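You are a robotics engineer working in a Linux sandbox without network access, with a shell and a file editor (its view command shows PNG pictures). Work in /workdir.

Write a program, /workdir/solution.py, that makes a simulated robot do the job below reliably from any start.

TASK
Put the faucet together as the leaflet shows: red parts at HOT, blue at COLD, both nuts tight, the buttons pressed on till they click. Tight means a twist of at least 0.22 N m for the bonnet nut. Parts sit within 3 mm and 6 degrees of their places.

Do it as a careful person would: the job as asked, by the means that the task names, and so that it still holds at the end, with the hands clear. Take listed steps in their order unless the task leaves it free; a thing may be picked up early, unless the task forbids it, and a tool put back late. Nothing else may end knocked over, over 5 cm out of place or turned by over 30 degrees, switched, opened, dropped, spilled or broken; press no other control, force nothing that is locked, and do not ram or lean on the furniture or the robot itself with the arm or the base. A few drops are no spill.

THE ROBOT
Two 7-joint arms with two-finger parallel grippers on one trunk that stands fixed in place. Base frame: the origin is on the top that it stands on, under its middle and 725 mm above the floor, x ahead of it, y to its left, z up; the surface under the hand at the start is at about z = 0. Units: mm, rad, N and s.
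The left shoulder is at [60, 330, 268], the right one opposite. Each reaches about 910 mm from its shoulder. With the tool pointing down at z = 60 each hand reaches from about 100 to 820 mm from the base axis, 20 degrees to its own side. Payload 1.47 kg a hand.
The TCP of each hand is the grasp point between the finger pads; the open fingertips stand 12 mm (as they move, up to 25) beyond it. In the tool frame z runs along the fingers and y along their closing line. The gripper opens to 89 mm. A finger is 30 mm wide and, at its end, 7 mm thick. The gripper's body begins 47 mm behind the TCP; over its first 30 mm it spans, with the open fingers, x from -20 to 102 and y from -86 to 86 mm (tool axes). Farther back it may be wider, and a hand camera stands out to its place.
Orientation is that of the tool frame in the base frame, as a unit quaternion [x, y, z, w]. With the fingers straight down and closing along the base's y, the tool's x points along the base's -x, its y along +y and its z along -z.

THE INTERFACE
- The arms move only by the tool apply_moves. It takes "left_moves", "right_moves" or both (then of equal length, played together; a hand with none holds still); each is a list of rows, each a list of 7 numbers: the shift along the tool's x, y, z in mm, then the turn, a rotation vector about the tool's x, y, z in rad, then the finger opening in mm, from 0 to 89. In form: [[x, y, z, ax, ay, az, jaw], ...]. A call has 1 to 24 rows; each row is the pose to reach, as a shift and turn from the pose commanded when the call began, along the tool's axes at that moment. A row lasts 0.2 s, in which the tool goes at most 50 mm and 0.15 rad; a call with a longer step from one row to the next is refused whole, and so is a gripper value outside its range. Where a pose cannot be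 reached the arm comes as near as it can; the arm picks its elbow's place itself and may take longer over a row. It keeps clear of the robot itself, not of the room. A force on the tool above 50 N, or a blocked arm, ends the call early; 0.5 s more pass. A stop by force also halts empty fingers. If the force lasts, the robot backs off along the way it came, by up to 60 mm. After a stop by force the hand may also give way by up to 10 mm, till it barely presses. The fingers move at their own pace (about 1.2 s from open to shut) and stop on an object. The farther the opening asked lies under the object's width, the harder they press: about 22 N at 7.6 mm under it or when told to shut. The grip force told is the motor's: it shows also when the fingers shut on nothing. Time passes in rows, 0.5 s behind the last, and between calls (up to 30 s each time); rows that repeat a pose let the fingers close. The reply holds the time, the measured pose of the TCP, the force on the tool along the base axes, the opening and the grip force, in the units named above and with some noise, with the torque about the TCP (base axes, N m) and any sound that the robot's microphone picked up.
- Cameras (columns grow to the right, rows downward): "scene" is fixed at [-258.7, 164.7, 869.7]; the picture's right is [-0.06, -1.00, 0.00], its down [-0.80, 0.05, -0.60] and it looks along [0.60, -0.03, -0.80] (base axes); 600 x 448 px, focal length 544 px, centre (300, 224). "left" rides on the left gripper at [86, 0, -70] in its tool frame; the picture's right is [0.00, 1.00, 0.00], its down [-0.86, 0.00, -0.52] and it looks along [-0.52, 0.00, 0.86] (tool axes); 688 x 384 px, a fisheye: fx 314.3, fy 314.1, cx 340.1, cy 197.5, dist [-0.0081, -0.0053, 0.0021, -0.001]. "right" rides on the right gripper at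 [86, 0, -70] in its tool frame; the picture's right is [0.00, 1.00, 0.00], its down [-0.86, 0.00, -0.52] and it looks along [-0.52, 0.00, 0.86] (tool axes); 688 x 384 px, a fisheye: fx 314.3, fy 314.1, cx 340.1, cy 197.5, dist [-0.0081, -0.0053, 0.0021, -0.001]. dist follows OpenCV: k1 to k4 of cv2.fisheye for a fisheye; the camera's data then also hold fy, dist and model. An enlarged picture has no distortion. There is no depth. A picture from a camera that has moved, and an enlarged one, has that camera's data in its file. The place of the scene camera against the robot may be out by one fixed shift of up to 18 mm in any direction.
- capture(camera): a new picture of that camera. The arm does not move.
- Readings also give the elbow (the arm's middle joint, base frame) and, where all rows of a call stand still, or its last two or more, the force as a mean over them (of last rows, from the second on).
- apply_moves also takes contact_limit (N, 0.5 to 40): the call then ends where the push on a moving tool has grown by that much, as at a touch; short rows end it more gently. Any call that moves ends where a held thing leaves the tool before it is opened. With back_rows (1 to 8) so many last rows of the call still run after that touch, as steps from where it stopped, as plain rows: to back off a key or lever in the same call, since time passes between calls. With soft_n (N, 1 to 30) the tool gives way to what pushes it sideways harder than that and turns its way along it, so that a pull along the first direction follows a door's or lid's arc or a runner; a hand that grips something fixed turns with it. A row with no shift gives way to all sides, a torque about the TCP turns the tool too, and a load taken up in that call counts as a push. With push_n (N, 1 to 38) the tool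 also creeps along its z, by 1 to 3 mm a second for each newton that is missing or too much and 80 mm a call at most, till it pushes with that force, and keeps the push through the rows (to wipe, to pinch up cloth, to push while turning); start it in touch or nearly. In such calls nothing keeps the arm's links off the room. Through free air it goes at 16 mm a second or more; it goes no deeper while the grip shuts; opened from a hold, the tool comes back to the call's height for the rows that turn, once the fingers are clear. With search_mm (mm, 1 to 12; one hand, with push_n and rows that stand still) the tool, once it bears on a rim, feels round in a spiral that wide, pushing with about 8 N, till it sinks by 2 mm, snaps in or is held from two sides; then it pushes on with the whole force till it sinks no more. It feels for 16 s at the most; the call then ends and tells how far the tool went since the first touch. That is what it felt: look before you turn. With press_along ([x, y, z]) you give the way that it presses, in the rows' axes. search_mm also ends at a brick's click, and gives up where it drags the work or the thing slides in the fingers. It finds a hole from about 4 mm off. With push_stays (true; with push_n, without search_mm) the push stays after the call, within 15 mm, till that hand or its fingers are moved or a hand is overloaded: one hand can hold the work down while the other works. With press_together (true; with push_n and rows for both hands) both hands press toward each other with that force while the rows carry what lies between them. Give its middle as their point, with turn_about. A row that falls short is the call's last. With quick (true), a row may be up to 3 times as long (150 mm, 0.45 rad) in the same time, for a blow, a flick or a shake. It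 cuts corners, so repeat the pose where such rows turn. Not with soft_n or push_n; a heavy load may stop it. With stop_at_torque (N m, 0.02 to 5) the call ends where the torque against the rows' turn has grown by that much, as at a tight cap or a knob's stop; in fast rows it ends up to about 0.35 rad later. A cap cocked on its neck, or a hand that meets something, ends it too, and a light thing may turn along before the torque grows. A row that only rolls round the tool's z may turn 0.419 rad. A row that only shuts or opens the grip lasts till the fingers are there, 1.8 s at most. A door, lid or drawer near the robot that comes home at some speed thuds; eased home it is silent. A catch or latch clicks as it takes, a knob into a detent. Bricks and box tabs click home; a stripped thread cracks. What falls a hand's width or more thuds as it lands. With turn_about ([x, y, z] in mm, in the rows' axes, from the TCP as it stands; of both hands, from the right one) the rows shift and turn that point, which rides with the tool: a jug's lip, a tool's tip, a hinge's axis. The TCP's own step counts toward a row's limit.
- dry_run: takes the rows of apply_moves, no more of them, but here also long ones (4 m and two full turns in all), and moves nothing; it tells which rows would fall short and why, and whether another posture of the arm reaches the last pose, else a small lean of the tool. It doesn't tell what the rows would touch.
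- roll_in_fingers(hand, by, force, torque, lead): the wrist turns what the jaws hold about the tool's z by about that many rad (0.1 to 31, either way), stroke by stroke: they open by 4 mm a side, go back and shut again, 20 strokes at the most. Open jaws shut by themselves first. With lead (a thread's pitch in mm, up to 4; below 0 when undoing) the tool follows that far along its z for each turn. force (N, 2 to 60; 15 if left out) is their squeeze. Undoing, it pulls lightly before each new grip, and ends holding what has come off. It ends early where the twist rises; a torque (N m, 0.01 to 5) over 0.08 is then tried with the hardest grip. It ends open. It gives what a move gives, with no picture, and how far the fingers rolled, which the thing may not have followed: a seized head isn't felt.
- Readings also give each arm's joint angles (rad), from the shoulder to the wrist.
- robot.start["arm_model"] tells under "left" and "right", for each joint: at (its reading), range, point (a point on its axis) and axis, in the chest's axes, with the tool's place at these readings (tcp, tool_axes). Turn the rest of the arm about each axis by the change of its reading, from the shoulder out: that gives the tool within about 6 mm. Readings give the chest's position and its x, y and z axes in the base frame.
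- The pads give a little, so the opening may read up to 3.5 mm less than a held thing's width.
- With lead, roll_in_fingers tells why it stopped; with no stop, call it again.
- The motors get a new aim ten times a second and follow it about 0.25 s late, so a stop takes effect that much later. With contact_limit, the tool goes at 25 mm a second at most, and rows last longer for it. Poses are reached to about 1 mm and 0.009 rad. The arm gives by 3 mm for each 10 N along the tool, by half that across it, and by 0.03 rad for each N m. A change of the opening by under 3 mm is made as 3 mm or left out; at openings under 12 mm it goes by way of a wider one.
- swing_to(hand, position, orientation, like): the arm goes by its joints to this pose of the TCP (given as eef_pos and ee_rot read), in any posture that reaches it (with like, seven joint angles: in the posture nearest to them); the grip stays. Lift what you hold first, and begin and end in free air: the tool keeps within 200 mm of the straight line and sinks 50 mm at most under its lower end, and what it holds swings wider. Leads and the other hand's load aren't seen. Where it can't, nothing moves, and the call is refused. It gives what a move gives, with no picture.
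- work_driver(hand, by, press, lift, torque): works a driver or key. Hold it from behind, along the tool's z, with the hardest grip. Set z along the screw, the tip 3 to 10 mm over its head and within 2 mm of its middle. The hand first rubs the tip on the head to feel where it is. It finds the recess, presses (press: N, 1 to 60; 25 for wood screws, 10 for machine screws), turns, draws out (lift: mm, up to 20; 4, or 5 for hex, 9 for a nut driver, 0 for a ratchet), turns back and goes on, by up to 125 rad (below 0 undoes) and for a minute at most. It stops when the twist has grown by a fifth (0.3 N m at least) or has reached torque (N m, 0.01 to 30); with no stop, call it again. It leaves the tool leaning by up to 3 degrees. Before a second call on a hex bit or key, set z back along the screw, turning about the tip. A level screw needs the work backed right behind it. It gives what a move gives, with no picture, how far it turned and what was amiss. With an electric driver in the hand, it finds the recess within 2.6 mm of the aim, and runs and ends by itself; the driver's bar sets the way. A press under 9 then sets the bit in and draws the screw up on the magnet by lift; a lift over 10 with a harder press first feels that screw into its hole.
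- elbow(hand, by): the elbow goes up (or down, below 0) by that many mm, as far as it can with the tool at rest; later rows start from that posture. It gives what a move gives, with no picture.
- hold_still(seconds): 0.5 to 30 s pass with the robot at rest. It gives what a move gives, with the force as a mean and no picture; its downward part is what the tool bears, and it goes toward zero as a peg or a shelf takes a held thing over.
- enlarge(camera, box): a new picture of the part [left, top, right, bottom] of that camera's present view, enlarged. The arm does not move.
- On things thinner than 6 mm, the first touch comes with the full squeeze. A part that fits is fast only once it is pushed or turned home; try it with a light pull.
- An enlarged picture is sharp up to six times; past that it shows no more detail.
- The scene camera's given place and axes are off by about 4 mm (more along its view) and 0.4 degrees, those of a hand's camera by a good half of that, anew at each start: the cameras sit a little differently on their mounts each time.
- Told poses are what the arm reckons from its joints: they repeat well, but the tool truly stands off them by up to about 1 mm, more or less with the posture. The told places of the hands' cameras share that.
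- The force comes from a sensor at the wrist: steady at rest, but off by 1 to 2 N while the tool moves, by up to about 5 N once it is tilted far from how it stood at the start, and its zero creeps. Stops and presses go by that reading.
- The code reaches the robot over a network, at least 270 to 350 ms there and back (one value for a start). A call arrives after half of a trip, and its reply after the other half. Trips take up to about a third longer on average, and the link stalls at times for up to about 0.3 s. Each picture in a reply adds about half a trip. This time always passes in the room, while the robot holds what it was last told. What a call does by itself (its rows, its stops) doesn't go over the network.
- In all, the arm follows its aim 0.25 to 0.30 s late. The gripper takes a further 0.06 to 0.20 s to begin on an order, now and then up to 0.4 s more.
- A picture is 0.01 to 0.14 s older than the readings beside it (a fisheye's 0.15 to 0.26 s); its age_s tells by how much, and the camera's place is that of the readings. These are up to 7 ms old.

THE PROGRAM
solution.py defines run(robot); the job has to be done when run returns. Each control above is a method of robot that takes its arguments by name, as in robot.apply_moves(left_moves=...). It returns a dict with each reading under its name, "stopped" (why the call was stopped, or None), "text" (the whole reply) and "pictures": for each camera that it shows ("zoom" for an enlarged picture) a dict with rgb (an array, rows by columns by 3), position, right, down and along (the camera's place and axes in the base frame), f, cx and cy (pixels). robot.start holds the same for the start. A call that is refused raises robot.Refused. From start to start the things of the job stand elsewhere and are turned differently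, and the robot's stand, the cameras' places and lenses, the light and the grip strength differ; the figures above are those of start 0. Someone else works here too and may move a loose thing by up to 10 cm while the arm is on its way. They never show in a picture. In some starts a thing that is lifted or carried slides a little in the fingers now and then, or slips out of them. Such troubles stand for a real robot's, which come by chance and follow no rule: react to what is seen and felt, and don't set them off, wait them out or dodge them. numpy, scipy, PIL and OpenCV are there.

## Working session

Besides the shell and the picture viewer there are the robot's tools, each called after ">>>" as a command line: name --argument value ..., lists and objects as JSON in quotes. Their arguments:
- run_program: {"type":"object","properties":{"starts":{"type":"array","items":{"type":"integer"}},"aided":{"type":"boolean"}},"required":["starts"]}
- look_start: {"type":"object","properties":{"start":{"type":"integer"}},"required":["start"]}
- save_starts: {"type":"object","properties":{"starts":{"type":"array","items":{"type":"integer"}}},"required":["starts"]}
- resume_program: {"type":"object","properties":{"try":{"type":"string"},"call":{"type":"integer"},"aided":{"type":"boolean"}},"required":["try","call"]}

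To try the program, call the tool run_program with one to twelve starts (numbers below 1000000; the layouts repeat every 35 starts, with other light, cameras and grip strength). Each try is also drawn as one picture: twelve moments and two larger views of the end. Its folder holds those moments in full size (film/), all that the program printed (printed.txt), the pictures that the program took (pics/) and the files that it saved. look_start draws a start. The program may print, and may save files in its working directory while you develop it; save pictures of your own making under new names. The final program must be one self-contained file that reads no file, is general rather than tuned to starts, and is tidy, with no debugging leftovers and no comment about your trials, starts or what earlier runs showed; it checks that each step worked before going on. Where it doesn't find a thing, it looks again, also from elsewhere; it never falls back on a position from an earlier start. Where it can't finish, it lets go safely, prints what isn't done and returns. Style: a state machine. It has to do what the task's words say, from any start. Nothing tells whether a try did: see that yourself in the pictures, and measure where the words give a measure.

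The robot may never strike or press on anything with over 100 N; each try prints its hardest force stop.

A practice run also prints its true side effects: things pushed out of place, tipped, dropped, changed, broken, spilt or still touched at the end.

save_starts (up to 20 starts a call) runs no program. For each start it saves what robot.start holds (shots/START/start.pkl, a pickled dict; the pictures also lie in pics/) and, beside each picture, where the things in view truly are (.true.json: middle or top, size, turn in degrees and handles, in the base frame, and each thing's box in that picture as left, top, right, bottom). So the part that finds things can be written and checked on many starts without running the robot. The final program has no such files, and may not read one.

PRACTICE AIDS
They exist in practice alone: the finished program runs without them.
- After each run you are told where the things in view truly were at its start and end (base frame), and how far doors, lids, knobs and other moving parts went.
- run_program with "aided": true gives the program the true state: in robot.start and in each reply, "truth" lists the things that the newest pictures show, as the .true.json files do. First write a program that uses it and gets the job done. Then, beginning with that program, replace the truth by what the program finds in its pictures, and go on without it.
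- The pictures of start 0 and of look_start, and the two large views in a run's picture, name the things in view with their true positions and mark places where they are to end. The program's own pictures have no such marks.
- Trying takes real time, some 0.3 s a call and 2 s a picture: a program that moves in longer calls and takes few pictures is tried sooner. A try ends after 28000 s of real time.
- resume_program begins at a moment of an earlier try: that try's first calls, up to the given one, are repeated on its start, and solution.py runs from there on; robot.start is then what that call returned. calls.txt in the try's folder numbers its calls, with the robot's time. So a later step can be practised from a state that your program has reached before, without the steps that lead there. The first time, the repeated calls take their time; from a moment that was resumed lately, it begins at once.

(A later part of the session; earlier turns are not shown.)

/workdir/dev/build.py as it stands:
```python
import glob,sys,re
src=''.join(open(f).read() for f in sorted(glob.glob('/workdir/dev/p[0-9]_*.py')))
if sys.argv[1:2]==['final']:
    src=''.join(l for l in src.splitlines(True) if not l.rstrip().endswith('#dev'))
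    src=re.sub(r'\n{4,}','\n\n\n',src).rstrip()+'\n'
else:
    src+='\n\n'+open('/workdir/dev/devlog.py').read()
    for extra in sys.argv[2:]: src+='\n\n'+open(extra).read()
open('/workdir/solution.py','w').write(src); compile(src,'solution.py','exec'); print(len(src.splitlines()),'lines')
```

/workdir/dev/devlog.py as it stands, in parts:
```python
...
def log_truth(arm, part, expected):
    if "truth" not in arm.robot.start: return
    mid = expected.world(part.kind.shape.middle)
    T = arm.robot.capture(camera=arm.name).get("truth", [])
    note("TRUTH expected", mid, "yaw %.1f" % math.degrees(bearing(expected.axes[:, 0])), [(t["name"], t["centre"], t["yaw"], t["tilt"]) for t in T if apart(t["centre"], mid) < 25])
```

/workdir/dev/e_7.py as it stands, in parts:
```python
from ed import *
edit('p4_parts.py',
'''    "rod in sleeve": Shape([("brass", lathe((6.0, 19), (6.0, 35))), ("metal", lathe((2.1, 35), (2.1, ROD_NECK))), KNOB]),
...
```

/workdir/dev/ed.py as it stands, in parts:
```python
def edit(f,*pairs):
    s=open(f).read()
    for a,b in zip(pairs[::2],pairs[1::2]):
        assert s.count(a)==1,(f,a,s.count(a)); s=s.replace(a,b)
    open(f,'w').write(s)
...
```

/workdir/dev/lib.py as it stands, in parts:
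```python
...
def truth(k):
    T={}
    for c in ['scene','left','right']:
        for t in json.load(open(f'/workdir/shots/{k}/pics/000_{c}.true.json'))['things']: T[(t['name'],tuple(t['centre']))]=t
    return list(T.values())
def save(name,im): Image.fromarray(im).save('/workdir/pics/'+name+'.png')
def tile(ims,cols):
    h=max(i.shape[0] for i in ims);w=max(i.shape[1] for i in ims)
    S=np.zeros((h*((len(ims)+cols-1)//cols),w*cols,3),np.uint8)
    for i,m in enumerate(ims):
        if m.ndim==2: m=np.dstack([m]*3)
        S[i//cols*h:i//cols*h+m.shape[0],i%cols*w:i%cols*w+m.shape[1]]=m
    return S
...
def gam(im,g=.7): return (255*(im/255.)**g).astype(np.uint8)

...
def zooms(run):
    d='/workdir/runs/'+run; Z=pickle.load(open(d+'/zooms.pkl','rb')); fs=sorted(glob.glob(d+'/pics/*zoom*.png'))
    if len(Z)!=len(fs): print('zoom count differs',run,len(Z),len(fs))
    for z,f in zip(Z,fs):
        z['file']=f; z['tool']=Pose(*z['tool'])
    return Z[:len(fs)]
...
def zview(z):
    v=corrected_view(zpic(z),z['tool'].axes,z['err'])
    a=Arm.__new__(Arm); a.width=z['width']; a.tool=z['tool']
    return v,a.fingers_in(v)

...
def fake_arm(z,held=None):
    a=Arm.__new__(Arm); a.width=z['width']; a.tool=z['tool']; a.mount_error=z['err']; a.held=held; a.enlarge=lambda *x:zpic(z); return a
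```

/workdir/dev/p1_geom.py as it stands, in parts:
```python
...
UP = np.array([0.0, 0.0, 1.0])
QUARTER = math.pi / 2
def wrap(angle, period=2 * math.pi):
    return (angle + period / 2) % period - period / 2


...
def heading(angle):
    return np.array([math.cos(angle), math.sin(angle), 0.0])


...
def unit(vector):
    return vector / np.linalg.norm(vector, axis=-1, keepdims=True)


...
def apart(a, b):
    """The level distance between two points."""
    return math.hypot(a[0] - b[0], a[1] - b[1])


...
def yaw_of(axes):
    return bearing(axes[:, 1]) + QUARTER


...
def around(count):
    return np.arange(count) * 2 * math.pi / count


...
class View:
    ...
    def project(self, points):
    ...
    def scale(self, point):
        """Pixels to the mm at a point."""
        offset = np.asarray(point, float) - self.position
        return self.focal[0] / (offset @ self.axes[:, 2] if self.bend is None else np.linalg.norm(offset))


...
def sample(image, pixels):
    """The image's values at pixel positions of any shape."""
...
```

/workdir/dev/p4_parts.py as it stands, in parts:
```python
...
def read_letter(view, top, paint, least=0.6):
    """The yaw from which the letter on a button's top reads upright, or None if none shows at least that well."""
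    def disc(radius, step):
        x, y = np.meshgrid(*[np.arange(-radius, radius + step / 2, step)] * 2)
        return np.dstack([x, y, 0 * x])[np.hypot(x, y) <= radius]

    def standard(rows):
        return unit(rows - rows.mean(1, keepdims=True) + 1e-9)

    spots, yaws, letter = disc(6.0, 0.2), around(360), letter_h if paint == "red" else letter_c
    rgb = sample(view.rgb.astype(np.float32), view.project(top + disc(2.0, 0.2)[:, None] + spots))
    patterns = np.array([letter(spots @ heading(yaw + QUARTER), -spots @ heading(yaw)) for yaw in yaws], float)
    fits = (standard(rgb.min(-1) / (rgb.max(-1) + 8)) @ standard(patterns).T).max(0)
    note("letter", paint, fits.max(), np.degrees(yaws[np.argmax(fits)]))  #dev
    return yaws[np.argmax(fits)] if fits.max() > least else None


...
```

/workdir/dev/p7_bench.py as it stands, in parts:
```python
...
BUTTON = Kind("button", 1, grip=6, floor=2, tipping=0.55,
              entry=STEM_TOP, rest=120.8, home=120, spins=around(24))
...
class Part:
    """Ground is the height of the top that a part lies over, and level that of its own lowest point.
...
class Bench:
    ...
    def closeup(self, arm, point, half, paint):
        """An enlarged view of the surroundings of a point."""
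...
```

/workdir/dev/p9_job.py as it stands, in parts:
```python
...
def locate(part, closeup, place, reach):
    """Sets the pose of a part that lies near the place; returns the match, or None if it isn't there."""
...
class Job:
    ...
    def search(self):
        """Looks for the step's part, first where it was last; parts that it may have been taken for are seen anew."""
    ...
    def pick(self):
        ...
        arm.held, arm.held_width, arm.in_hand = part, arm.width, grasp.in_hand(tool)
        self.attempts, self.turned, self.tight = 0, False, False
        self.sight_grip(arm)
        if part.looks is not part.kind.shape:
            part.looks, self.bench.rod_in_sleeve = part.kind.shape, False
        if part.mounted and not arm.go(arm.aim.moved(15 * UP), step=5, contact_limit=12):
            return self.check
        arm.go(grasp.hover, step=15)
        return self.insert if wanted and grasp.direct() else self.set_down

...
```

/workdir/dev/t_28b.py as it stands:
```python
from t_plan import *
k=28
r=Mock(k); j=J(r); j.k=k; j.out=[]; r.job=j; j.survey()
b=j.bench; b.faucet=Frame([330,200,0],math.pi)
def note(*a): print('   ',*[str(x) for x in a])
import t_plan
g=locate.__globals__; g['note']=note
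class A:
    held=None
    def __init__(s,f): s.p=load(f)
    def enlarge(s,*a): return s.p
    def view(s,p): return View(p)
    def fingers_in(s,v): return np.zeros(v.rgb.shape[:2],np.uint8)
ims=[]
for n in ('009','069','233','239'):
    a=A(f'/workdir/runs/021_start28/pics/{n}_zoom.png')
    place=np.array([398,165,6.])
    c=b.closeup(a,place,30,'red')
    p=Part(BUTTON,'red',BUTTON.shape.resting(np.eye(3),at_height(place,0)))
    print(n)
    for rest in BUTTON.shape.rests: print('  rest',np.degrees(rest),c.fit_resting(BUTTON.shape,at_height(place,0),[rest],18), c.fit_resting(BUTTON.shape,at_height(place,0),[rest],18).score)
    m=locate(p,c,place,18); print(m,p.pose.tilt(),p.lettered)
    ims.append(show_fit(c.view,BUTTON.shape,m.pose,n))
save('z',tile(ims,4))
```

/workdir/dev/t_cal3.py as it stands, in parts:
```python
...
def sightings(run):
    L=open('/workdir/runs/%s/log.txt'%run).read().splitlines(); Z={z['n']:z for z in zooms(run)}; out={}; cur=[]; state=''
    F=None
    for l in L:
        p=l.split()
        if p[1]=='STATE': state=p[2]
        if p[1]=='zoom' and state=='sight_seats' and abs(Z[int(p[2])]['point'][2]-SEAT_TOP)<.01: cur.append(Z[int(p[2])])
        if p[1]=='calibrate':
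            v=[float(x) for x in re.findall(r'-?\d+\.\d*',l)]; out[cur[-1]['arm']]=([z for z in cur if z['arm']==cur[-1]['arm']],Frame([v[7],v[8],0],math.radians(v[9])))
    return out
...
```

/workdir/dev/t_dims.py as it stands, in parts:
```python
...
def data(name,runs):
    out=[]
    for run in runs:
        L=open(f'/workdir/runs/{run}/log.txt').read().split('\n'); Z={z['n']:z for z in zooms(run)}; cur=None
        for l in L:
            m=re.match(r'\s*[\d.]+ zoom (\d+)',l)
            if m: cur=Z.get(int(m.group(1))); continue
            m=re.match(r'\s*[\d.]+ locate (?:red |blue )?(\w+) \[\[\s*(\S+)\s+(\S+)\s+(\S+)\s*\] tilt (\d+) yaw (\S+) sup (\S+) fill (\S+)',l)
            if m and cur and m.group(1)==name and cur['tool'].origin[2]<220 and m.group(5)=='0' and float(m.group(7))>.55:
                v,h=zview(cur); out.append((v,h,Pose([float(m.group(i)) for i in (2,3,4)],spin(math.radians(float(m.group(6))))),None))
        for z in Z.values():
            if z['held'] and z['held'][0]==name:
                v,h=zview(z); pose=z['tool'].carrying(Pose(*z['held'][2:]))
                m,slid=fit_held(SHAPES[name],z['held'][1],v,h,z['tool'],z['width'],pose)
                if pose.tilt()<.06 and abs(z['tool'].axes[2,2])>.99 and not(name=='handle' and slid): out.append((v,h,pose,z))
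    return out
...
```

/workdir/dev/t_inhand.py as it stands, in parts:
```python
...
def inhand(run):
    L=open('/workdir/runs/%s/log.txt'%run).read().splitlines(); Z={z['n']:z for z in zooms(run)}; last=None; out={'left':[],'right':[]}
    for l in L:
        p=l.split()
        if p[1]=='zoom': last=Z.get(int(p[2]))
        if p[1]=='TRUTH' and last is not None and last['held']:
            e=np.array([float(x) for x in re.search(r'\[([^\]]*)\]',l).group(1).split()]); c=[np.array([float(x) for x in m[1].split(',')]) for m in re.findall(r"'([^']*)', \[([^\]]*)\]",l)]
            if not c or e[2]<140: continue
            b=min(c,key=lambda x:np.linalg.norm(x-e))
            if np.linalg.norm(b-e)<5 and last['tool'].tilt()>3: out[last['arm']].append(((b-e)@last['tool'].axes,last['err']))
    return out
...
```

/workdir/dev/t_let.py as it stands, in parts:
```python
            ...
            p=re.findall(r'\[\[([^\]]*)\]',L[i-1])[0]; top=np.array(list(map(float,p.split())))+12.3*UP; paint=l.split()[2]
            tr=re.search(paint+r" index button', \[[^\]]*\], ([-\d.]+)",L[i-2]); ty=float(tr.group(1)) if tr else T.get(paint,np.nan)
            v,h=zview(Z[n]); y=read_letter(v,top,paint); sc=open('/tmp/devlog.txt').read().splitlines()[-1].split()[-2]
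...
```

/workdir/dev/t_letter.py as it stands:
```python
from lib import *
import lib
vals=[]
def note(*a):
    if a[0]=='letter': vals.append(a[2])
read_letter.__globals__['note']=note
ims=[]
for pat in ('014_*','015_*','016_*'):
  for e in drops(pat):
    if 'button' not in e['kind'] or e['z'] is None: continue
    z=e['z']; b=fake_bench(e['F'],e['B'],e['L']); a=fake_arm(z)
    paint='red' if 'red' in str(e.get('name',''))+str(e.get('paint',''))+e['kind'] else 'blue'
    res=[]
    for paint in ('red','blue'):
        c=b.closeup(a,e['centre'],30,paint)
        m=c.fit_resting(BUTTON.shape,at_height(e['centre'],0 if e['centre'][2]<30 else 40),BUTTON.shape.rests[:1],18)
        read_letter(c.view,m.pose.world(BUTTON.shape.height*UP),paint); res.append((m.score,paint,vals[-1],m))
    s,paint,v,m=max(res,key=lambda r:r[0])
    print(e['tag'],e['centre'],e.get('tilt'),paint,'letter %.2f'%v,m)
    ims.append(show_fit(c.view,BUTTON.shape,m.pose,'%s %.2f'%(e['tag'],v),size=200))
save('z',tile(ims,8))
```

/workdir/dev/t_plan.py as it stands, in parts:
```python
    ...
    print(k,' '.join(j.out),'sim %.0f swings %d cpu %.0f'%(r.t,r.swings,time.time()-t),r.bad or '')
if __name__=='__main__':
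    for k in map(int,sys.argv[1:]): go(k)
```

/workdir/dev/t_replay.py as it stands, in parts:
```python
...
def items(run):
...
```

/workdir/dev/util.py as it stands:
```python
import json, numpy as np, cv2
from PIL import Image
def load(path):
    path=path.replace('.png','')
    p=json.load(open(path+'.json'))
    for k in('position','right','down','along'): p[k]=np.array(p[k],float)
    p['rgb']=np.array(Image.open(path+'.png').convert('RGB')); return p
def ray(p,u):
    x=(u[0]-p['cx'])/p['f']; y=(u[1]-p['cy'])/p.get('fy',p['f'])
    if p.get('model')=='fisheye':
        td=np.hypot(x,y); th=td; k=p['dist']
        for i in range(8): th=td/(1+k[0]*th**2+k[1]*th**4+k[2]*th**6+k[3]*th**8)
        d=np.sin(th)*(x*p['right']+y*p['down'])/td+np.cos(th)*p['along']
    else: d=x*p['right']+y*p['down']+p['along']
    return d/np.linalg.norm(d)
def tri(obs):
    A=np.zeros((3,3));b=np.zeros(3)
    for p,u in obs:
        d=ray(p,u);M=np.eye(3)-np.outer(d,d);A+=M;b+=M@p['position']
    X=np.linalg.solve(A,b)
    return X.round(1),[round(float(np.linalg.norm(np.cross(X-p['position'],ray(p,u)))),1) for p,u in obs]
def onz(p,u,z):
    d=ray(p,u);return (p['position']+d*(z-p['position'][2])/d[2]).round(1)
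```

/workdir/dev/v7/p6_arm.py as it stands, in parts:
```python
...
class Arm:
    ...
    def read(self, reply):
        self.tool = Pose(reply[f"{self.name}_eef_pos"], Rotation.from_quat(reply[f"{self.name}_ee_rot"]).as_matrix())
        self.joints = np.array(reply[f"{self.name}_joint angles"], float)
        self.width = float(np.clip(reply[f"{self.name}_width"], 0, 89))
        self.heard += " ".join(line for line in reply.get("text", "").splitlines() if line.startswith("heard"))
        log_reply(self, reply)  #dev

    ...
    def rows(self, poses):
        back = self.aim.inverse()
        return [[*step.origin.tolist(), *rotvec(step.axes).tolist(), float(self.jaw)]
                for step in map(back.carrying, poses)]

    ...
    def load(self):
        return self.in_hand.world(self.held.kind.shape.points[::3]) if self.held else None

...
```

View /workdir/pics/z.png

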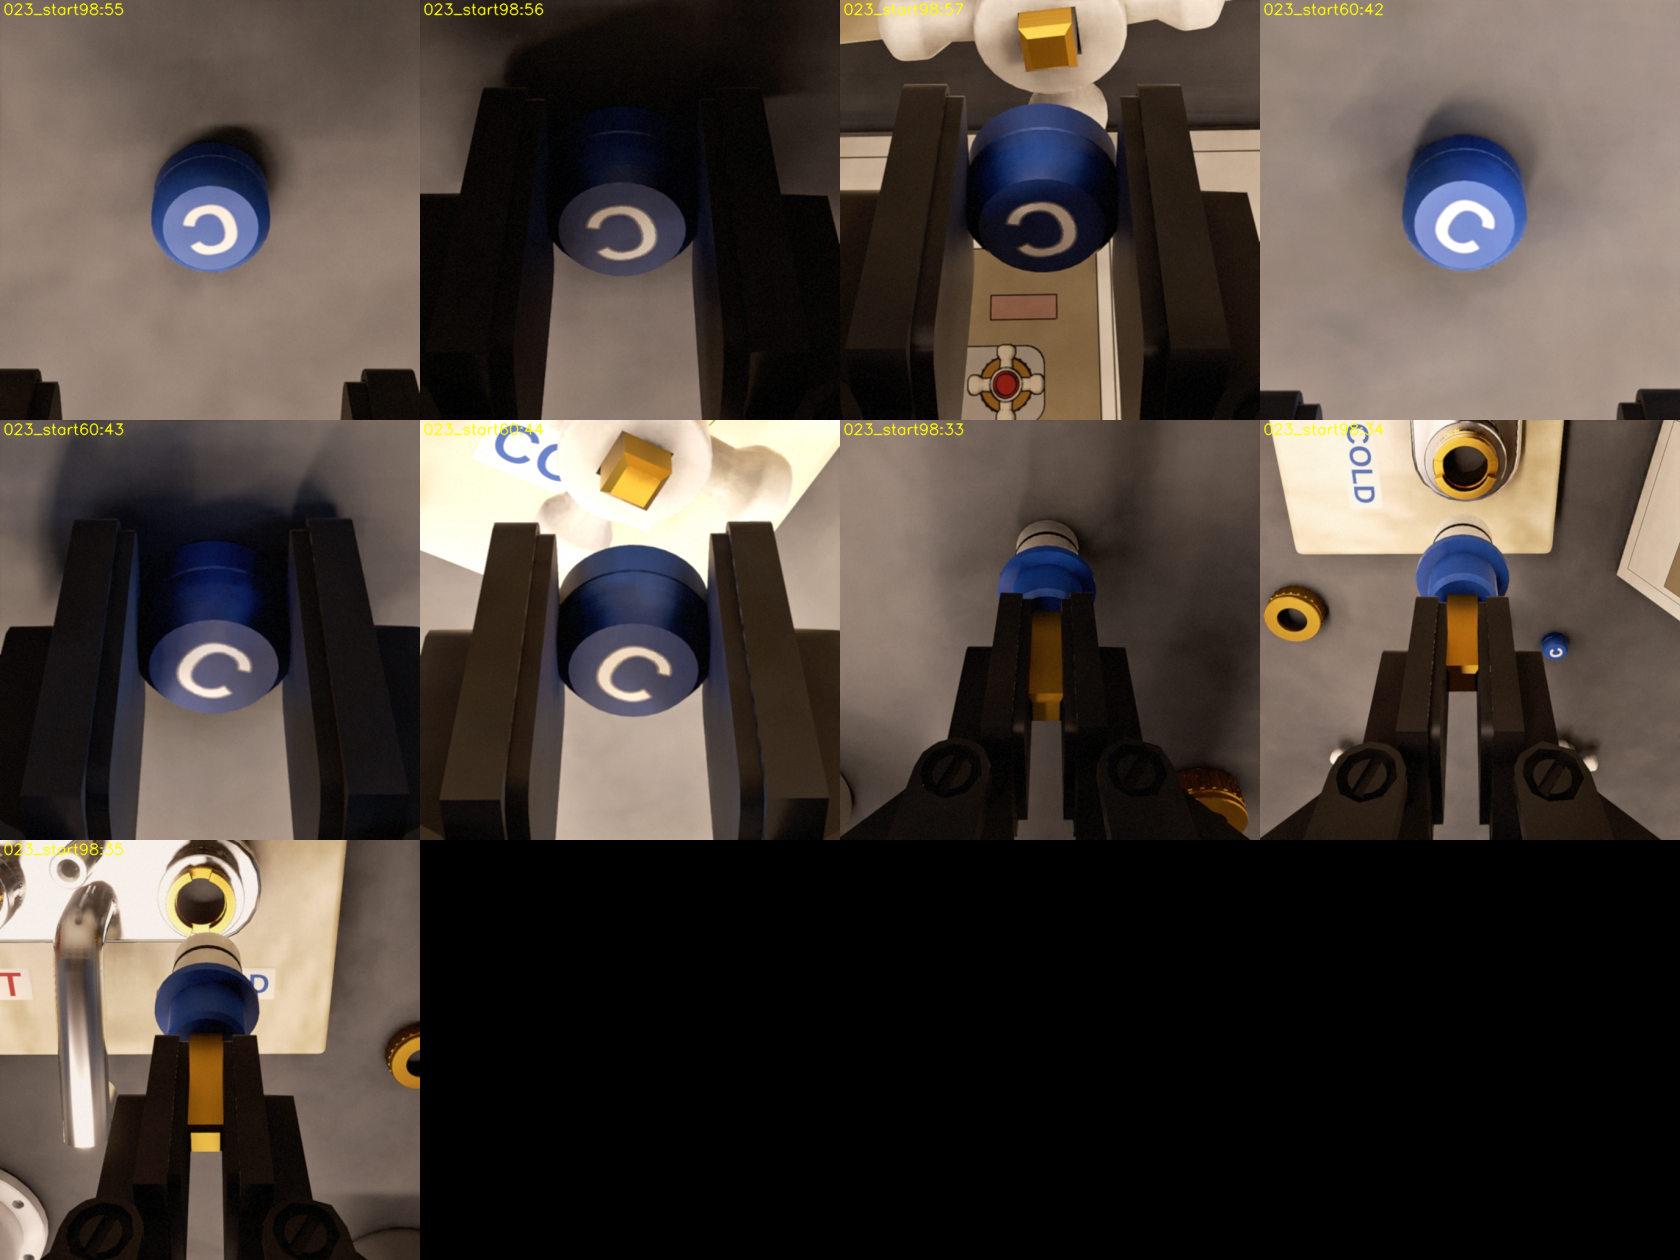

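```bash
cd /workdir/dev; cat > t_lset.py <<'E'
from lib import *
import re,ast
out=[]
for d in sorted(glob.glob('/workdir/runs/0*_start*')):
    run=d.split('/')[-1]
    if int(run[:3])<15 or not os.path.exists(d+'/log.txt') or not os.path.exists(d+'/zooms.pkl'): continue
    L=open(d+'/log.txt').read().split('\n'); Z=None; zs=[]; state=''
    for i,l in enumerate(L):
        if ' STATE ' in l: state=l.split()[2]
        m=re.match(r'\s*[\d.]+ zoom (\d+) ',l)
        if m: zs.append((int(m.group(1)),state,i))
        if 'TRUTH expected' in l and state in('insert','set_down') and 'index button' in l:
            if Z is None: Z={z['n']:z for z in zooms(run)}
            z=Z.get(zs[-1][0])
            if not z or not z['held'] or z['held'][0]!='button' or 'mount' not in z: continue
            T=[t for t in ast.literal_eval(l[l.index('[('):]) if 'index' in t[0] and z['held'][1] in t[0]]
            if not T or T[0][3]>25: continue
            mid=np.array(re.search(r'expected \[([^\]]*)\]',l).group(1).split(),float)
            rel=math.radians(T[0][2]-90)-yaw_of(z['tool'].axes)
            v,_=zview(z); out.append(dict(tag=f'{run[:3]}.{run.split("start")[1]}:{z["n"]}',what='carried',view=v,top=mid+6.15*UP,paint=z['held'][1],yaw=math.radians(T[0][2]-90),tilt=T[0][3]))
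            g=Z.get(zs[-2][0])
            if zs[-2][1]=='pick' and g['held']:
                line=next((x for x in L[zs[-2][2]:zs[-2][2]+3] if ' gripped ' in x),None)
                if line:
                    sh=np.array(re.search(r'\[([^\]]*)\]',line).group(1).split(),float)
                    v,_=zview(g); out.append(dict(tag=f'{run[:3]}.{run.split("start")[1]}:{g["n"]}',what='gripped',view=v,top=g['point']+g['tool'].axes@sh+6.15*UP,paint=z['held'][1],yaw=rel+yaw_of(g['tool'].axes),tilt=T[0][3]))
# plan views of the tops
x,y=np.meshgrid(*[np.arange(-12,12.01,.1)]*2); P=np.dstack([x,y,0*x])
for e in out:
    e['plan']=sample(e['view'].rgb.astype(np.float32),e['view'].project(e['top']+P)).astype(np.uint8); e['eye']=e['view'].position-e['top']; del e['view']
pickle.dump(out,open('/tmp/letters.pkl','wb')); print(len(out))
E
OMP_NUM_THREADS=1 timeout 550 python3 t_lset.py
```

```text
204
```

```bash
cd /workdir/dev; cat > t_lvar.py <<'E'
from lib import *
D=pickle.load(open('/tmp/letters.pkl','rb'))
def disc(radius, step):
    x, y = np.meshgrid(*[np.arange(-radius, radius + step / 2, step)] * 2)
    return np.dstack([x, y, 0 * x])[np.hypot(x, y) <= radius]
def standard(rows): return unit(rows - rows.mean(1, keepdims=True) + 1e-9)
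PC={}
def read(e,R=6.0,S=2.0,feat=lambda c:c.min(-1)/(c.max(-1)+8),step=.2,sstep=.2):
    spots,yaws=disc(R,step),around(360); letter=letter_h if e['paint']=='red' else letter_c
    key=(R,step,e['paint'])
    if key not in PC: PC[key]=standard(np.array([letter(spots @ heading(yaw + QUARTER), -spots @ heading(yaw)) for yaw in yaws], np.float32))
    off=disc(S,sstep)
    c=sample(feat(e['plan'].astype(np.float32)),((off[:,None]+spots)[...,:2]+12)*10)
    f=standard(c)@PC[key].T; i,j=np.unravel_index(np.argmax(f),f.shape)
    return f[i,j],math.degrees(wrap(yaws[j]-e['yaw'],math.pi if e['paint']=='red' else 2*math.pi)),off[i]
def stats(name,**k):
    r=[read(e,**k) for e in D]; f=np.array([x[0] for x in r]); er=np.array([x[1] for x in r]); blue=np.array([e['paint']=='blue' for e in D])
    print('%-22s fit min %.2f p5 %.2f med %.2f | blue mean %.1f sd %.1f max %.0f >3: %d | red mean %.1f sd %.1f max %.0f >3: %d'%(name,f.min(),np.percentile(f,5),np.median(f),er[blue].mean(),er[blue].std(),abs(er[blue]).max(),(abs(er[blue])>3).sum(),er[~blue].mean(),er[~blue].std(),abs(er[~blue]).max(),(abs(er[~blue])>3).sum()))
    return r
if __name__=='__main__':
    r=stats('now')
    w=sorted(range(len(D)),key=lambda i:-abs(r[i][1])+10*r[i][0])[:24]; ims=[]
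    for i in w:
        im=gam(D[i]['plan'][::-1]).copy(); cv2.putText(im,'%s %.2f %.0f'%(D[i]['tag'],r[i][0],r[i][1]),(2,12),0,.45,(255,255,0),1); cv2.putText(im,'%s t%d'%(r[i][2][:2],D[i]['tilt']),(2,28),0,.45,(255,255,0),1); ims.append(im)
    save('z',tile(ims,6))
    stats('S4',S=4,sstep=.25)
    stats('min',feat=lambda c:c.min(-1))
    stats('min S4',feat=lambda c:c.min(-1),S=4,sstep=.25)
E
timeout 550 python3 t_lvar.py
```

```text
now                    fit min 0.00 p5 0.53 med 0.89 | blue mean -2.6 sd 26.8 max 150 >3: 15 | red mean -0.9 sd 9.3 max 74 >3: 6
S4                     fit min 0.00 p5 0.53 med 0.88 | blue mean -1.6 sd 29.3 max 150 >3: 17 | red mean -1.2 sd 9.2 max 74 >3: 6
min                    fit min 0.00 p5 0.75 med 0.87 | blue mean 2.5 sd 16.4 max 130 >3: 16 | red mean -1.8 sd 13.4 max 86 >3: 6
min S4                 fit min 0.00 p5 0.75 med 0.87 | blue mean 0.5 sd 11.2 max 87 >3: 8 | red mean -0.4 sd 14.0 max 90 >3: 6
```

View /workdir/pics/z.png

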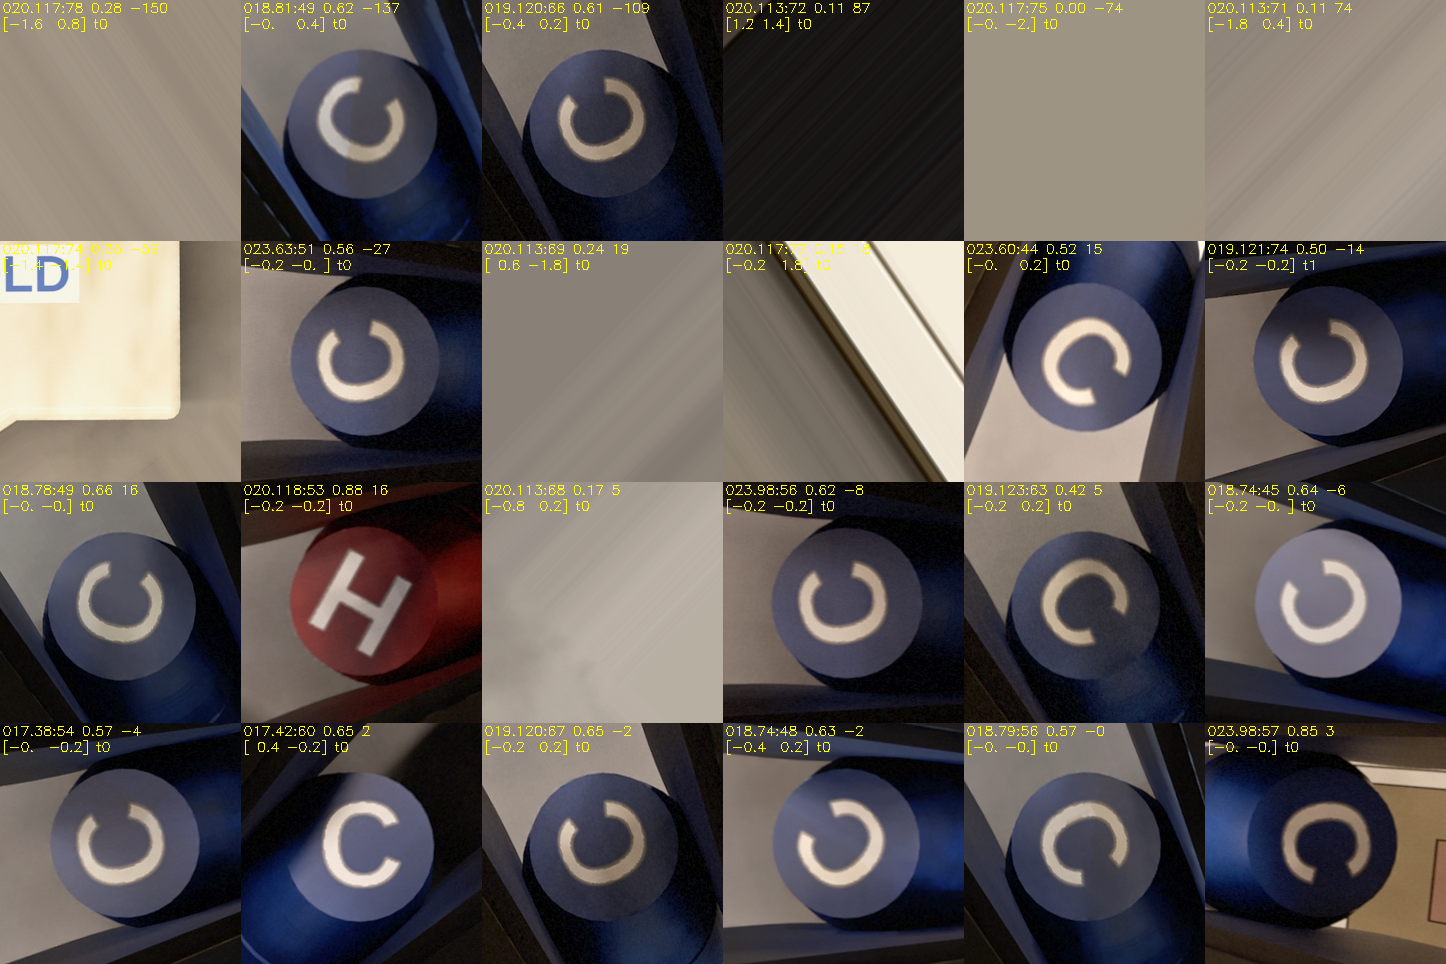

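```bash
cd /workdir/dev; cat > t_lvar2.py <<'E'
import t_lvar
from t_lvar import *
D[:]=[e for e in D if not e['tag'].startswith(('020.113','020.117'))]
print(len(D))
def hp(f,s): return f-cv2.GaussianBlur(f,(0,0),s)
def tophat(f,k): return cv2.morphologyEx(cv2.GaussianBlur(f,(0,0),1),cv2.MORPH_TOPHAT,cv2.getStructuringElement(cv2.MORPH_ELLIPSE,(k,k)))
stats('now',sstep=.4)
for name,f in (('min',lambda c:c.min(-1)),('logmin',lambda c:np.log(c.min(-1)+8)),('sqrt',lambda c:np.sqrt(c.min(-1))),
   ('tophat log',lambda c:tophat(np.log(c.min(-1)+20),31)),('tophat sqrt',lambda c:tophat(np.sqrt(c.min(-1)),31)),('min*ratio',lambda c:c.min(-1)**2/(c.max(-1)+8))):
    for R in (6,5.2):
        r=stats(name+' R%.1f'%R,feat=f,R=R,sstep=.25,S=1.5)
    print('     ',[(D[i]['tag'],round(float(x[0]),2),round(x[1])) for i,x in enumerate(r) if abs(x[1])>3.5])
E
timeout 570 python3 t_lvar2.py
```

```text
196
now                    fit min 0.42 p5 0.62 med 0.87 | blue mean -2.3 sd 19.9 max 137 >3: 16 | red mean 0.1 sd 1.7 max 15 >3: 2
min R6.0               fit min 0.72 p5 0.80 med 0.87 | blue mean -0.1 sd 1.9 max 13 >3: 4 | red mean 0.0 sd 1.7 max 15 >3: 2
min R5.2               fit min 0.73 p5 0.79 med 0.87 | blue mean -0.2 sd 2.0 max 13 >3: 6 | red mean 0.0 sd 1.7 max 15 >3: 2
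      [('018.78:49', 0.85, 13), ('020.118:53', 0.83, 15)]
logmin R6.0            fit min 0.69 p5 0.78 med 0.88 | blue mean -0.0 sd 1.9 max 12 >3: 3 | red mean 0.2 sd 1.7 max 16 >3: 2
logmin R5.2            fit min 0.72 p5 0.81 med 0.88 | blue mean -0.1 sd 2.0 max 13 >3: 5 | red mean 0.1 sd 1.7 max 15 >3: 2
      [('018.78:49', 0.86, 13), ('020.118:53', 0.85, 15), ('020.118:57', 0.85, 4), ('023.149:75', 0.75, -5)]
sqrt R6.0              fit min 0.71 p5 0.80 med 0.88 | blue mean -0.0 sd 1.9 max 13 >3: 4 | red mean 0.1 sd 1.6 max 15 >3: 2
sqrt R5.2              fit min 0.74 p5 0.81 med 0.88 | blue mean -0.1 sd 1.9 max 13 >3: 3 | red mean 0.2 sd 1.7 max 15 >3: 2
      [('018.78:49', 0.85, 13), ('020.118:53', 0.85, 15)]
tophat log R6.0        fit min 0.68 p5 0.86 med 0.90 | blue mean 0.1 sd 1.9 max 14 >3: 3 | red mean 0.1 sd 1.7 max 15 >3: 2
tophat log R5.2        fit min 0.66 p5 0.86 med 0.90 | blue mean 0.1 sd 1.9 max 14 >3: 3 | red mean 0.1 sd 1.7 max 15 >3: 2
      [('018.78:49', 0.88, 14), ('020.118:53', 0.88, 15)]
tophat sqrt R6.0       fit min 0.69 p5 0.86 med 0.90 | blue mean 0.1 sd 2.0 max 14 >3: 3 | red mean 0.1 sd 1.7 max 15 >3: 2
tophat sqrt R5.2       fit min 0.67 p5 0.85 med 0.89 | blue mean 0.0 sd 2.0 max 14 >3: 3 | red mean 0.1 sd 1.7 max 15 >3: 2
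      [('018.78:49', 0.88, 14), ('020.118:53', 0.87, 15)]
min*ratio R6.0         fit min 0.72 p5 0.79 med 0.86 | blue mean -0.2 sd 1.9 max 13 >3: 4 | red mean 0.1 sd 1.7 max 15 >3: 2
min*ratio R5.2         fit min 0.71 p5 0.78 med 0.86 | blue mean -0.2 sd 1.9 max 13 >3: 4 | red mean 0.1 sd 1.7 max 15 >3: 2
      [('018.78:49', 0.85, 13), ('020.118:53', 0.83, 15)]
```

```bash
cd /workdir/dev; python3 - <<'E'
from ed import *
edit('p4_parts.py',
'''    rgb = sample(view.rgb.astype(np.float32), view.project(top + disc(2.0, 0.2)[:, None] + spots))
''','''    pale = np.log(cv2.GaussianBlur(view.rgb.min(-1).astype(np.float32), (0, 0), 1.0) + 20)
    strokes = cv2.morphologyEx(pale, cv2.MORPH_TOPHAT, np.ones((2 * int(1.4 * view.scale(top)) + 1,) * 2))
    seen = sample(strokes, view.project(top + disc(2.0, 0.2)[:, None] + spots))
''',
'(standard(rgb.min(-1) / (rgb.max(-1) + 8)) @ standard(patterns).T)','(standard(seen) @ standard(patterns).T)')
edit('t_lset.py','''# plan views of the tops''','''vals=[]
def note(*a): vals.append(a)
read_letter.__globals__['note']=note
R=[]
for e in out:
    if e['tag'].startswith(('020.113','020.117')): continue
    read_letter(e['view'],e['top'],e['paint']); R.append((vals[-1][2],math.degrees(wrap(math.radians(vals[-1][3])-e['yaw'],math.pi*(1+(e['paint']=='blue')))),e['tag']))
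print(sorted((round(float(a),2),round(b),c) for a,b,c in R)[:8]); print(sorted((round(abs(b)),round(float(a),2),c) for a,b,c in R)[-8:]); sys.exit()
# plan views of the tops''')
E
(OMP_NUM_THREADS=1 timeout 550 python3 t_lset.py & OMP_NUM_THREADS=1 timeout 500 python3 t_letter.py | cut -c1-110; wait); OMP_NUM_THREADS=1 timeout 300 python3 t_28b.py | grep letter; cat t_replay.py
```

```text
36.2 button [566. 231.   6.] None red letter 0.23 [[567.8 233.3   6.1] tilt 0 yaw 0.0 sup 0.99 fill 0.89 alone
36.4 button [ 336. -263.   10.] None blue letter 0.33 [[ 334.5 -262.8    6.2] tilt 0 yaw 0.0 sup 0.51 fill 0.2
37.6 button [ 652. -254.    6.] None blue letter 0.90 [[ 651.7 -253.4    6.1] tilt 0 yaw 0.0 sup 1.00 fill 0.8
38.2 button [ 630. -252.   10.] None red letter 0.46 [[ 630.3 -251.     6.1] tilt 0 yaw 0.0 sup 0.50 fill 0.32
38.4 button [474. -39.   6.] None blue letter 0.30 [[474.3 -37.7   6.1] tilt 0 yaw 0.0 sup 0.97 fill 0.88 alon
40.0 button [ 343. -205.   46.] None red letter 0.89 [[ 343.5 -204.7   46.1] tilt 0 yaw 0.0 sup 0.96 fill 0.66
40.2 button [ 410. -157.   77.] None red letter 0.33 [[ 418.  -142.8   46.1] tilt 0 yaw 0.0 sup 0.48 fill -0.9
41.3 button [ 376. -193.   62.] None red letter 0.32 [[ 390.2 -182.7   46.1] tilt 0 yaw 0.0 sup 0.52 fill -0.9
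41.7 button [ 486. -175.    6.] None red letter 0.33 [[ 488.3 -174.6    6.1] tilt 0 yaw 0.0 sup 0.96 fill 0.89
43.5 button [254. -56.   6.] None blue letter 0.90 [[256.9 -56.6   6.1] tilt 0 yaw 0.0 sup 0.99 fill 0.84 alon
45.5 button [ 630. -133.    6.] None blue letter 0.39 [[ 630.4 -132.8    6.1] tilt 0 yaw 0.0 sup 0.98 fill 0.7
47.1 button [544.  99.   6.] None red letter 0.27 [[544.1 101.3   6.1] tilt 0 yaw 0.0 sup 1.00 fill 0.91 alone
48.6 button [411.  85.  62.] None blue letter 0.22 [[435.3  85.8  46.1] tilt 0 yaw 0.0 sup 0.72 fill -0.91 alo
51.0 button [ 335. -159.   86.] None blue letter 0.28 [[ 352.8 -145.1   46.1] tilt 0 yaw 0.0 sup 0.48 fill -0.
51.1 button [ 737. -509.   10.] None blue letter 0.35 [[ 742.8 -512.5    6.1] tilt 0 yaw 0.0 sup 0.64 fill 0.7
[(0.68, -1, '023.63:27'), (0.73, -1, '023.98:27'), (0.78, 0, '018.71:49'), (0.82, 0, '017.36:63'), (0.85, -1, '018.70:57'), (0.86, 0, '017.39:51'), (0.86, 0, '017.47:53'), (0.86, 0, '017.47:54')]
[(3, 0.89, '023.56:56'), (3, 0.9, '017.39:54'), (3, 0.9, '018.74:46'), (3, 0.92, '017.40:66'), (3, 0.92, '018.77:51'), (4, 0.94, '019.114:64'), (14, 0.9, '018.78:49'), (15, 0.89, '020.118:53')]
    letter red 0.8997242623917912 84.0
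    letter red 0.8997242623917912 84.0
    letter red 0.9237702715792907 84.0
    letter red 0.9237702715792907 84.0
    letter red 0.8568376711016517 84.0
    letter red 0.8568376711016517 84.0
    letter red 0.8553962848348862 84.0
    letter red 0.8553962848348862 84.0
"""t_replay.py kinds part/nparts run...: re-fit the zooms that were used for locate; one line per (zoom, kind, level)"""
from lib import *
import re
def bench_of(run):
    d='/workdir/runs/'+run; fs=[sorted(glob.glob(d+'/pics/*_%s.png'%c)) for c in('left','right')]
    looks=[Colours(View(load(f[i]))) for i in(0,1) for f in fs]
    F,hot=find_faucet(looks); L=find_leaflet(looks,F); B=find_block(looks, near(F.origin, 600) & ~near(F.world([*BOARD_MIDDLE, 0]), 120))
    b=fake_bench(F,B,L); b.hot=hot; b.looks=looks; return b
def items(run):
    b=bench_of(run); Z={z['n']:z for z in zooms(run)}; L=open('/workdir/runs/%s/log.txt'%run).read().splitlines()
    steps=[Step(k,*s) for k in KINDS[:-1] for s in((b.hot,'HOT'),(-b.hot,'COLD'))]+[Step(ROD,0,'the middle')]; names=[str(s) for s in steps]; state='';pend=[]
    for i,l in enumerate(L):
        p=l.split()
        if p[1]=='STATE':
            state=p[2]; nm=' '.join(p[3:])
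            if nm in names: b.placed=[s.result(b.faucet) for s in steps[:names.index(nm)]]
        if p[1]=='calibrate':
            v=[float(x) for x in re.findall(r'-?\d+\.\d*',l)]; b.faucet=Frame([v[7],v[8],0],math.radians(v[9]))
        if p[1]=='zoom' and int(p[2]) in Z:
            ks=[]
            for m in L[i+1:i+14]:
                q=m.split()
                if q[1] not in('locate','leaning'): break
                if q[1]=='locate':
                    k=(KIND[q[3]],q[2]) if q[2] in('red','blue') else (KIND[q[2]],None)
                    if k not in ks: ks.append(k)
            if ks: yield b,state,Z[int(p[2])],ks
if __name__=='__main__':
    want=sys.argv[1].split(','); me,n=map(int,sys.argv[2].split('/')); runs=sorted(d.split('/')[-1] for a in sys.argv[3:] for d in glob.glob('/workdir/runs/'+a))
    for run in runs[me::n]:
        seen=[]
        for b,state,z,ks in items(run):
            if not any(k.name in want for k,_ in ks): continue
            if state=='search' and sum(np.linalg.norm(z['point']-p)<25 and k==ks[0] for p,k in seen)>=2: continue
            seen.append((z['point'],ks[0]))
            if ks[0][0] is ROD and state=='pick' and z['point'][2]>50: continue
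            c=b.closeup(fake_arm(z),z['point'],0,ks[0][1]); hover=state=='pick'
            places=[at_height(z['point'],0 if z['point'][2]<40 else 24 if Room(b.wooden()[1:]).distances([at_height(z['point'],20)])[0]<0 else 40)] if hover else b.levels(c.view,c.view.project(z['point']))
            for (k,paint),pl in itertools.product(ks,places):
                m=c.fit_resting(k.shape,pl,k.shape.rests[k is ROD:],18 if hover else 45 if k is ROD else 25)
                print(run+':%d'%z['n'],state,paint or '-',k.name,int(pl[2]),m,flush=True)
```

```bash
cd /workdir/dev; cat > t_lfar.py <<'E'
from t_replay import *
vals=[]
def note(*a):
    if a[0]=='letter': vals.append(a)
locate.__globals__['note']=note
for run in sorted(d.split('/')[-1] for d in glob.glob('/workdir/runs/023_*'))[int(sys.argv[1])::2]:
    k=int(run.split('start')[1])%35; T={t['name'].split()[0]:t for t in truth(k) if 'index' in t['name']}; out=[]
    for b,state,z,ks in items(run):
        for kind,paint in ks:
            if kind is BUTTON and paint in T and apart(z['point'],T[paint]['centre'])<25:
                c=b.closeup(fake_arm(z),z['point'],0,paint); p=Part(BUTTON,paint,None); m=locate(p,c,z['point'],25)
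                out.append('%s %s %.2f %s'%(state[0],paint[0],vals[-1][2],p.lettered and round(math.degrees(wrap(math.radians(vals[-1][3]-T[paint]['yaw']+90),math.pi*(1+(paint=='blue')))))))
    print(run,' | '.join(out),flush=True)
E
(OMP_NUM_THREADS=1 timeout 550 python3 t_lfar.py 0 & OMP_NUM_THREADS=1 timeout 550 python3 t_lfar.py 1; wait)
cat > t_lugs.py <<'E'
import glob,re,ast,math
rows=[]
for d in sorted(glob.glob('/workdir/runs/0*_start*')):
    run=d.split('/')[-1]
    try: L=open(d+'/log.txt').read().split('\n')
    except OSError: continue
    if int(run[:3])<17: continue
    seq=[];state=''
    for l in L:
        p=l.split()
        if len(p)<3: continue
        if p[1]=='STATE':
            state=p[2]
            if state=='pick':
                if seq: rows.append((run,seq))
                seq=[]
        if p[1]=='lugs': seq.append('%s%.1f'%(state[0],float(p[2])))
        if p[1]=='TRUTH' and state in('insert','set_down') and seq:
            T=[t for t in ast.literal_eval(l[l.index('yaw'):].split(' ',2)[2]) if 'cartridge' in t[0]]
            y=float(re.search(r'yaw (\S+)',l).group(1))
            if T: seq.append('tilt%d'%T[0][3] if T[0][3]>20 else 'ok' if abs((y-T[0][2]+90)%180-90)<45 else 'WRONG')
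    if seq: rows.append((run,seq))
import collections
print(len(rows))
for run,s in rows:
    v=[float(x[1:]) for x in s if x[0] in 'pis' and x[1] in '-0123456789']
    if 'WRONG' in s or max(v)>-1.5: print(run,' '.join(s))
import numpy as np
for c in 'pi': print(c,np.percentile([float(x[1:]) for _,s in rows for x in s if x[0]==c],[0,5,25,50,75,95,100]))
E
python3 t_lugs.py
```

```text
023_start106 
023_start107 
023_start149 
023_start41 
023_start48 
023_start56 
023_start60 
023_start63 
023_start65 
023_start66 
023_start86 
023_start98 
137
017_start35 p9.8 i-4.0 ok
017_start35 p9.6 s-9.8 tilt80
017_start35 p12.3 i-8.9 ok
017_start40 p8.5 i-10.1 ok
017_start42 p15.1
017_start42 s12.2 tilt101
018_start73 p-12.7 i-0.5 ok
018_start80 p14.6 i10.6 ok
018_start81 p-7.6 i-0.5 ok
019_start114 p-1.4 i0.5 ok
019_start115 p10.0 i11.4 ok
019_start118 p9.6 i-16.7 ok
019_start118 p-8.6 i-1.1 ok
019_start119 p11.9 i-2.5 ok
019_start120 p-9.7 i0.5 ok
019_start121 p-0.7 i-14.4 ok
019_start121 p1.4 i-2.1 ok
019_start122 p15.3 s-10.6 tilt80
019_start123 s-0.9 tilt86
020_start112 p11.6 s0.0 tilt43
020_start112 p13.3 i-13.6 ok
020_start118 p9.6 i-10.5 ok
023_start106 p9.1 i-10.4 ok
023_start107 p14.9 i-9.6 ok
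023_start48 p12.7 i-12.6 ok
023_start56 p8.4
023_start98 p-8.6 i5.8 WRONG i12.0 ok
p [-40.7   -16.355 -14.275 -11.7    -8.4    12.12   15.3  ]
i [-17.4 -16.4 -13.7 -10.1  -6.4   0.5  12. ]
```

```bash
cd /workdir/dev; sed -i "s/if q\[1\] not in('locate','leaning'): break/if q[1] not in('locate','leaning','letter'): break/" t_replay.py; (OMP_NUM_THREADS=1 timeout 550 python3 t_lfar.py 0 & OMP_NUM_THREADS=1 timeout 550 python3 t_lfar.py 1; wait); for k in 98 107 86 56 41; do echo == $k; grep -a -B14 -A22 "SETBACK the fingers didn't close" ../runs/023_start$k/log.txt | grep -a "locate\|found\|SETBACK\| w [0-9]\.[0-9]* " | sed 's/\["\(right\|left\) joints.*//' | cut -c1-150 | head -8; done
```

```text
023_start107 s r 0.86 -1 | s b 0.90 1 | p r 0.91 -1 | p b 0.93 1
023_start106 s r 0.86 0 | s b 0.91 1 | p r 0.92 0 | p b 0.94 1
023_start41 s r 0.91 0 | s b 0.90 0 | p r 0.92 0 | p b 0.94 0
023_start149 s r 0.87 0 | s b 0.91 -2 | s r 0.89 0 | p r 0.91 -1 | p b 0.94 -2
023_start56 s r 0.83 0 | s b 0.90 -3 | s b 0.89 -3 | p r 0.91 1 | p b 0.93 1
023_start48 s r 0.87 0 | s b 0.89 -1 | p r 0.91 0 | p b 0.93 -1
023_start63 s r 0.90 -1 | s b 0.90 0 | p r 0.91 -1 | p b 0.93 0
023_start60 s r 0.87 0 | s b 0.88 4 | p r 0.91 0 | p b 0.92 -1
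023_start66 s r 0.87 -1 | s b 0.91 1 | p r 0.91 0 | p b 0.93 -2
023_start65 s r 0.89 1 | s b 0.89 0 | p r 0.91 1 | p b 0.93 0
023_start86 s r 0.90 0 | s b 0.89 0 | p r 0.91 0 | p b 0.94 0
023_start98 s r 0.90 -1 | s b 0.89 0 | p r 0.92 0 | p b 0.93 0
== 98
 563.7 locate handle [[ 235.6 -149.2   12. ] tilt 0 yaw 41.5 sup 0.99 fill 0.65 alone 1.00]
 571.1    -> [ 235.4 -148.9   23.9] yaw 41.7 w 0.00 f [-1.4, 0.2, 2.7] Tz 0.01 q3 0.02  
 574.0 SETBACK the fingers didn't close on the handle
 582.8 locate nut [[ 118.6 -494.9    7.1] tilt 0 yaw 0.0 sup 0.07 fill 0.90 alone -0.65]
 582.8 locate handle [[-165.8 -326.1   22.9] tilt 101 yaw -158.7 sup 0.15 fill -0.86 alone 1.00]
 582.8 locate nut [[-156.8 -325.4   19.3] tilt 90 yaw -66.1 sup 0.07 fill -0.91 alone 1.00]
 582.8 locate handle [[ 194.8 -229.4   12. ] tilt 0 yaw 48.9 sup 1.00 fill 0.79 alone 1.00]
 582.8 locate nut [[ 202.8 -223.4   19.3] tilt 90 yaw 145.9 sup 0.50 fill -0.78 alone 1.00]
== 107
  89.7 locate red button [[531.7 -94.4   6.2] tilt 0 yaw 0.0 sup 1.00 fill 0.88 alone 1.00]
  96.1    -> [533.4 -92.2  28.9] yaw 228.0 w 0.00 f [0.1, -0.4, 0.4] Tz 0.00 q3 -0.04  
  98.9 SETBACK the fingers didn't close on the red button
 110.7 locate red cartridge [[482.8 -43.7  11.9] tilt 102 yaw -23.3 sup 0.25 fill -0.40 alone 1.00]
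 110.7 locate red button [[483.4 -41.6   6.1] tilt 0 yaw 0.0 sup 1.00 fill 0.91 alone 1.00]
 110.7 found red button [483.42 -41.57   6.15] 0
 110.7 locate blue cartridge [[319.3 434.5  11.9] tilt 104 yaw 153.4 sup 0.21 fill 0.14 alone 0.22]
 110.7 locate blue button [[311.8 426.6   6.1] tilt 0 yaw 0.0 sup 0.46 fill -0.40 alone 0.87]
== 86
 524.4 locate handle [[ 302.1 -516.3   12. ] tilt 0 yaw -2.7 sup 1.00 fill 0.78 alone 1.00]
 532.3    -> [ 302.3 -516.6   24.6] yaw -2.7 w 0.00 f [0.0, 0.6, 3.2] Tz -0.01 q3 -0.04  
 535.4 SETBACK the fingers didn't close on the handle
 543.3 locate nut [[ 173.2 -143.8   43.3] tilt 90 yaw -162.4 sup 0.16 fill 0.18 alone 0.91]
 543.3 locate handle [[ 297.6 -614.5   12. ] tilt 0 yaw -2.6 sup 1.00 fill 0.74 alone 1.00]
 543.3 locate nut [[ 300.  -621.4   19.3] tilt 90 yaw 175.4 sup 0.38 fill -0.82 alone 0.97]
 543.3 found handle [ 297.58 -614.45   12.  ] 0
 543.3 locate handle [[ 239.1 -278.6   12. ] tilt 0 yaw 13.3 sup 0.99 fill 0.83 alone 1.00]
== 56
 589.6 locate handle [[ 361.6 -100.2   12. ] tilt 0 yaw 27.9 sup 1.00 fill 0.77 alone 1.00]
 596.9    -> [360.5 -98.9  26.1] yaw -61.9 w 0.00 f [-0.6, 0.5, 2.4] Tz 0.00 q3 0.02  
 600.0 SETBACK the fingers didn't close on the handle
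 606.9 locate nut [[509.2  73.   43.3] tilt 90 yaw -34.5 sup 0.42 fill -0.76 alone 1.00]
 606.9 locate nut [[487.6 159.1  43.3] tilt 90 yaw 169.0 sup 0.14 fill -0.11 alone 1.00]
 606.9 locate handle [[ 341.1 -158.5   12. ] tilt 0 yaw 29.2 sup 1.00 fill 0.84 alone 1.00]
 606.9 locate nut [[ 348.7 -154.7   19.3] tilt 90 yaw 111.5 sup 0.27 fill -0.67 alone 1.00]
 606.9 found handle [ 341.05 -158.5    12.  ] 0
== 41
 172.3    -> [331.8 203.6 419.7] yaw -25.0 w 0.00 f [0.0, -0.1, 0.2] Tz 0.00 q3 -0.00  
 175.8 locate nut [[ 415.  -315.6    7.1] tilt 0 yaw 0.0 sup 0.99 fill 0.90 alone 1.00]
 182.1    -> [ 414.6 -315.3   26.3] yaw -29.8 w 0.00 f [0.2, 0.1, -0.1] Tz 0.01 q3 0.01  
 184.8 SETBACK the fingers didn't close on the nut
 191.6 locate nut [[ 412.6 -193.9   59.3] tilt 90 yaw -154.1 sup 0.27 fill -0.77 alone 1.00]
 191.6 locate nut [[ 432.1 -191.3    7.2] tilt 0 yaw 0.0 sup 0.08 fill -0.75 alone 1.00]
 191.6 locate handle [[ 601.3 -258.9   12. ] tilt 0 yaw 65.7 sup 1.00 fill 0.84 alone 1.00]
 191.6 locate nut [[ 595.3 -266.9   19.3] tilt 90 yaw -27.6 sup 0.25 fill -0.76 alone 1.00]
```

```bash
cd /workdir/dev; python3 build.py dev
```

```text
2410 lines
```

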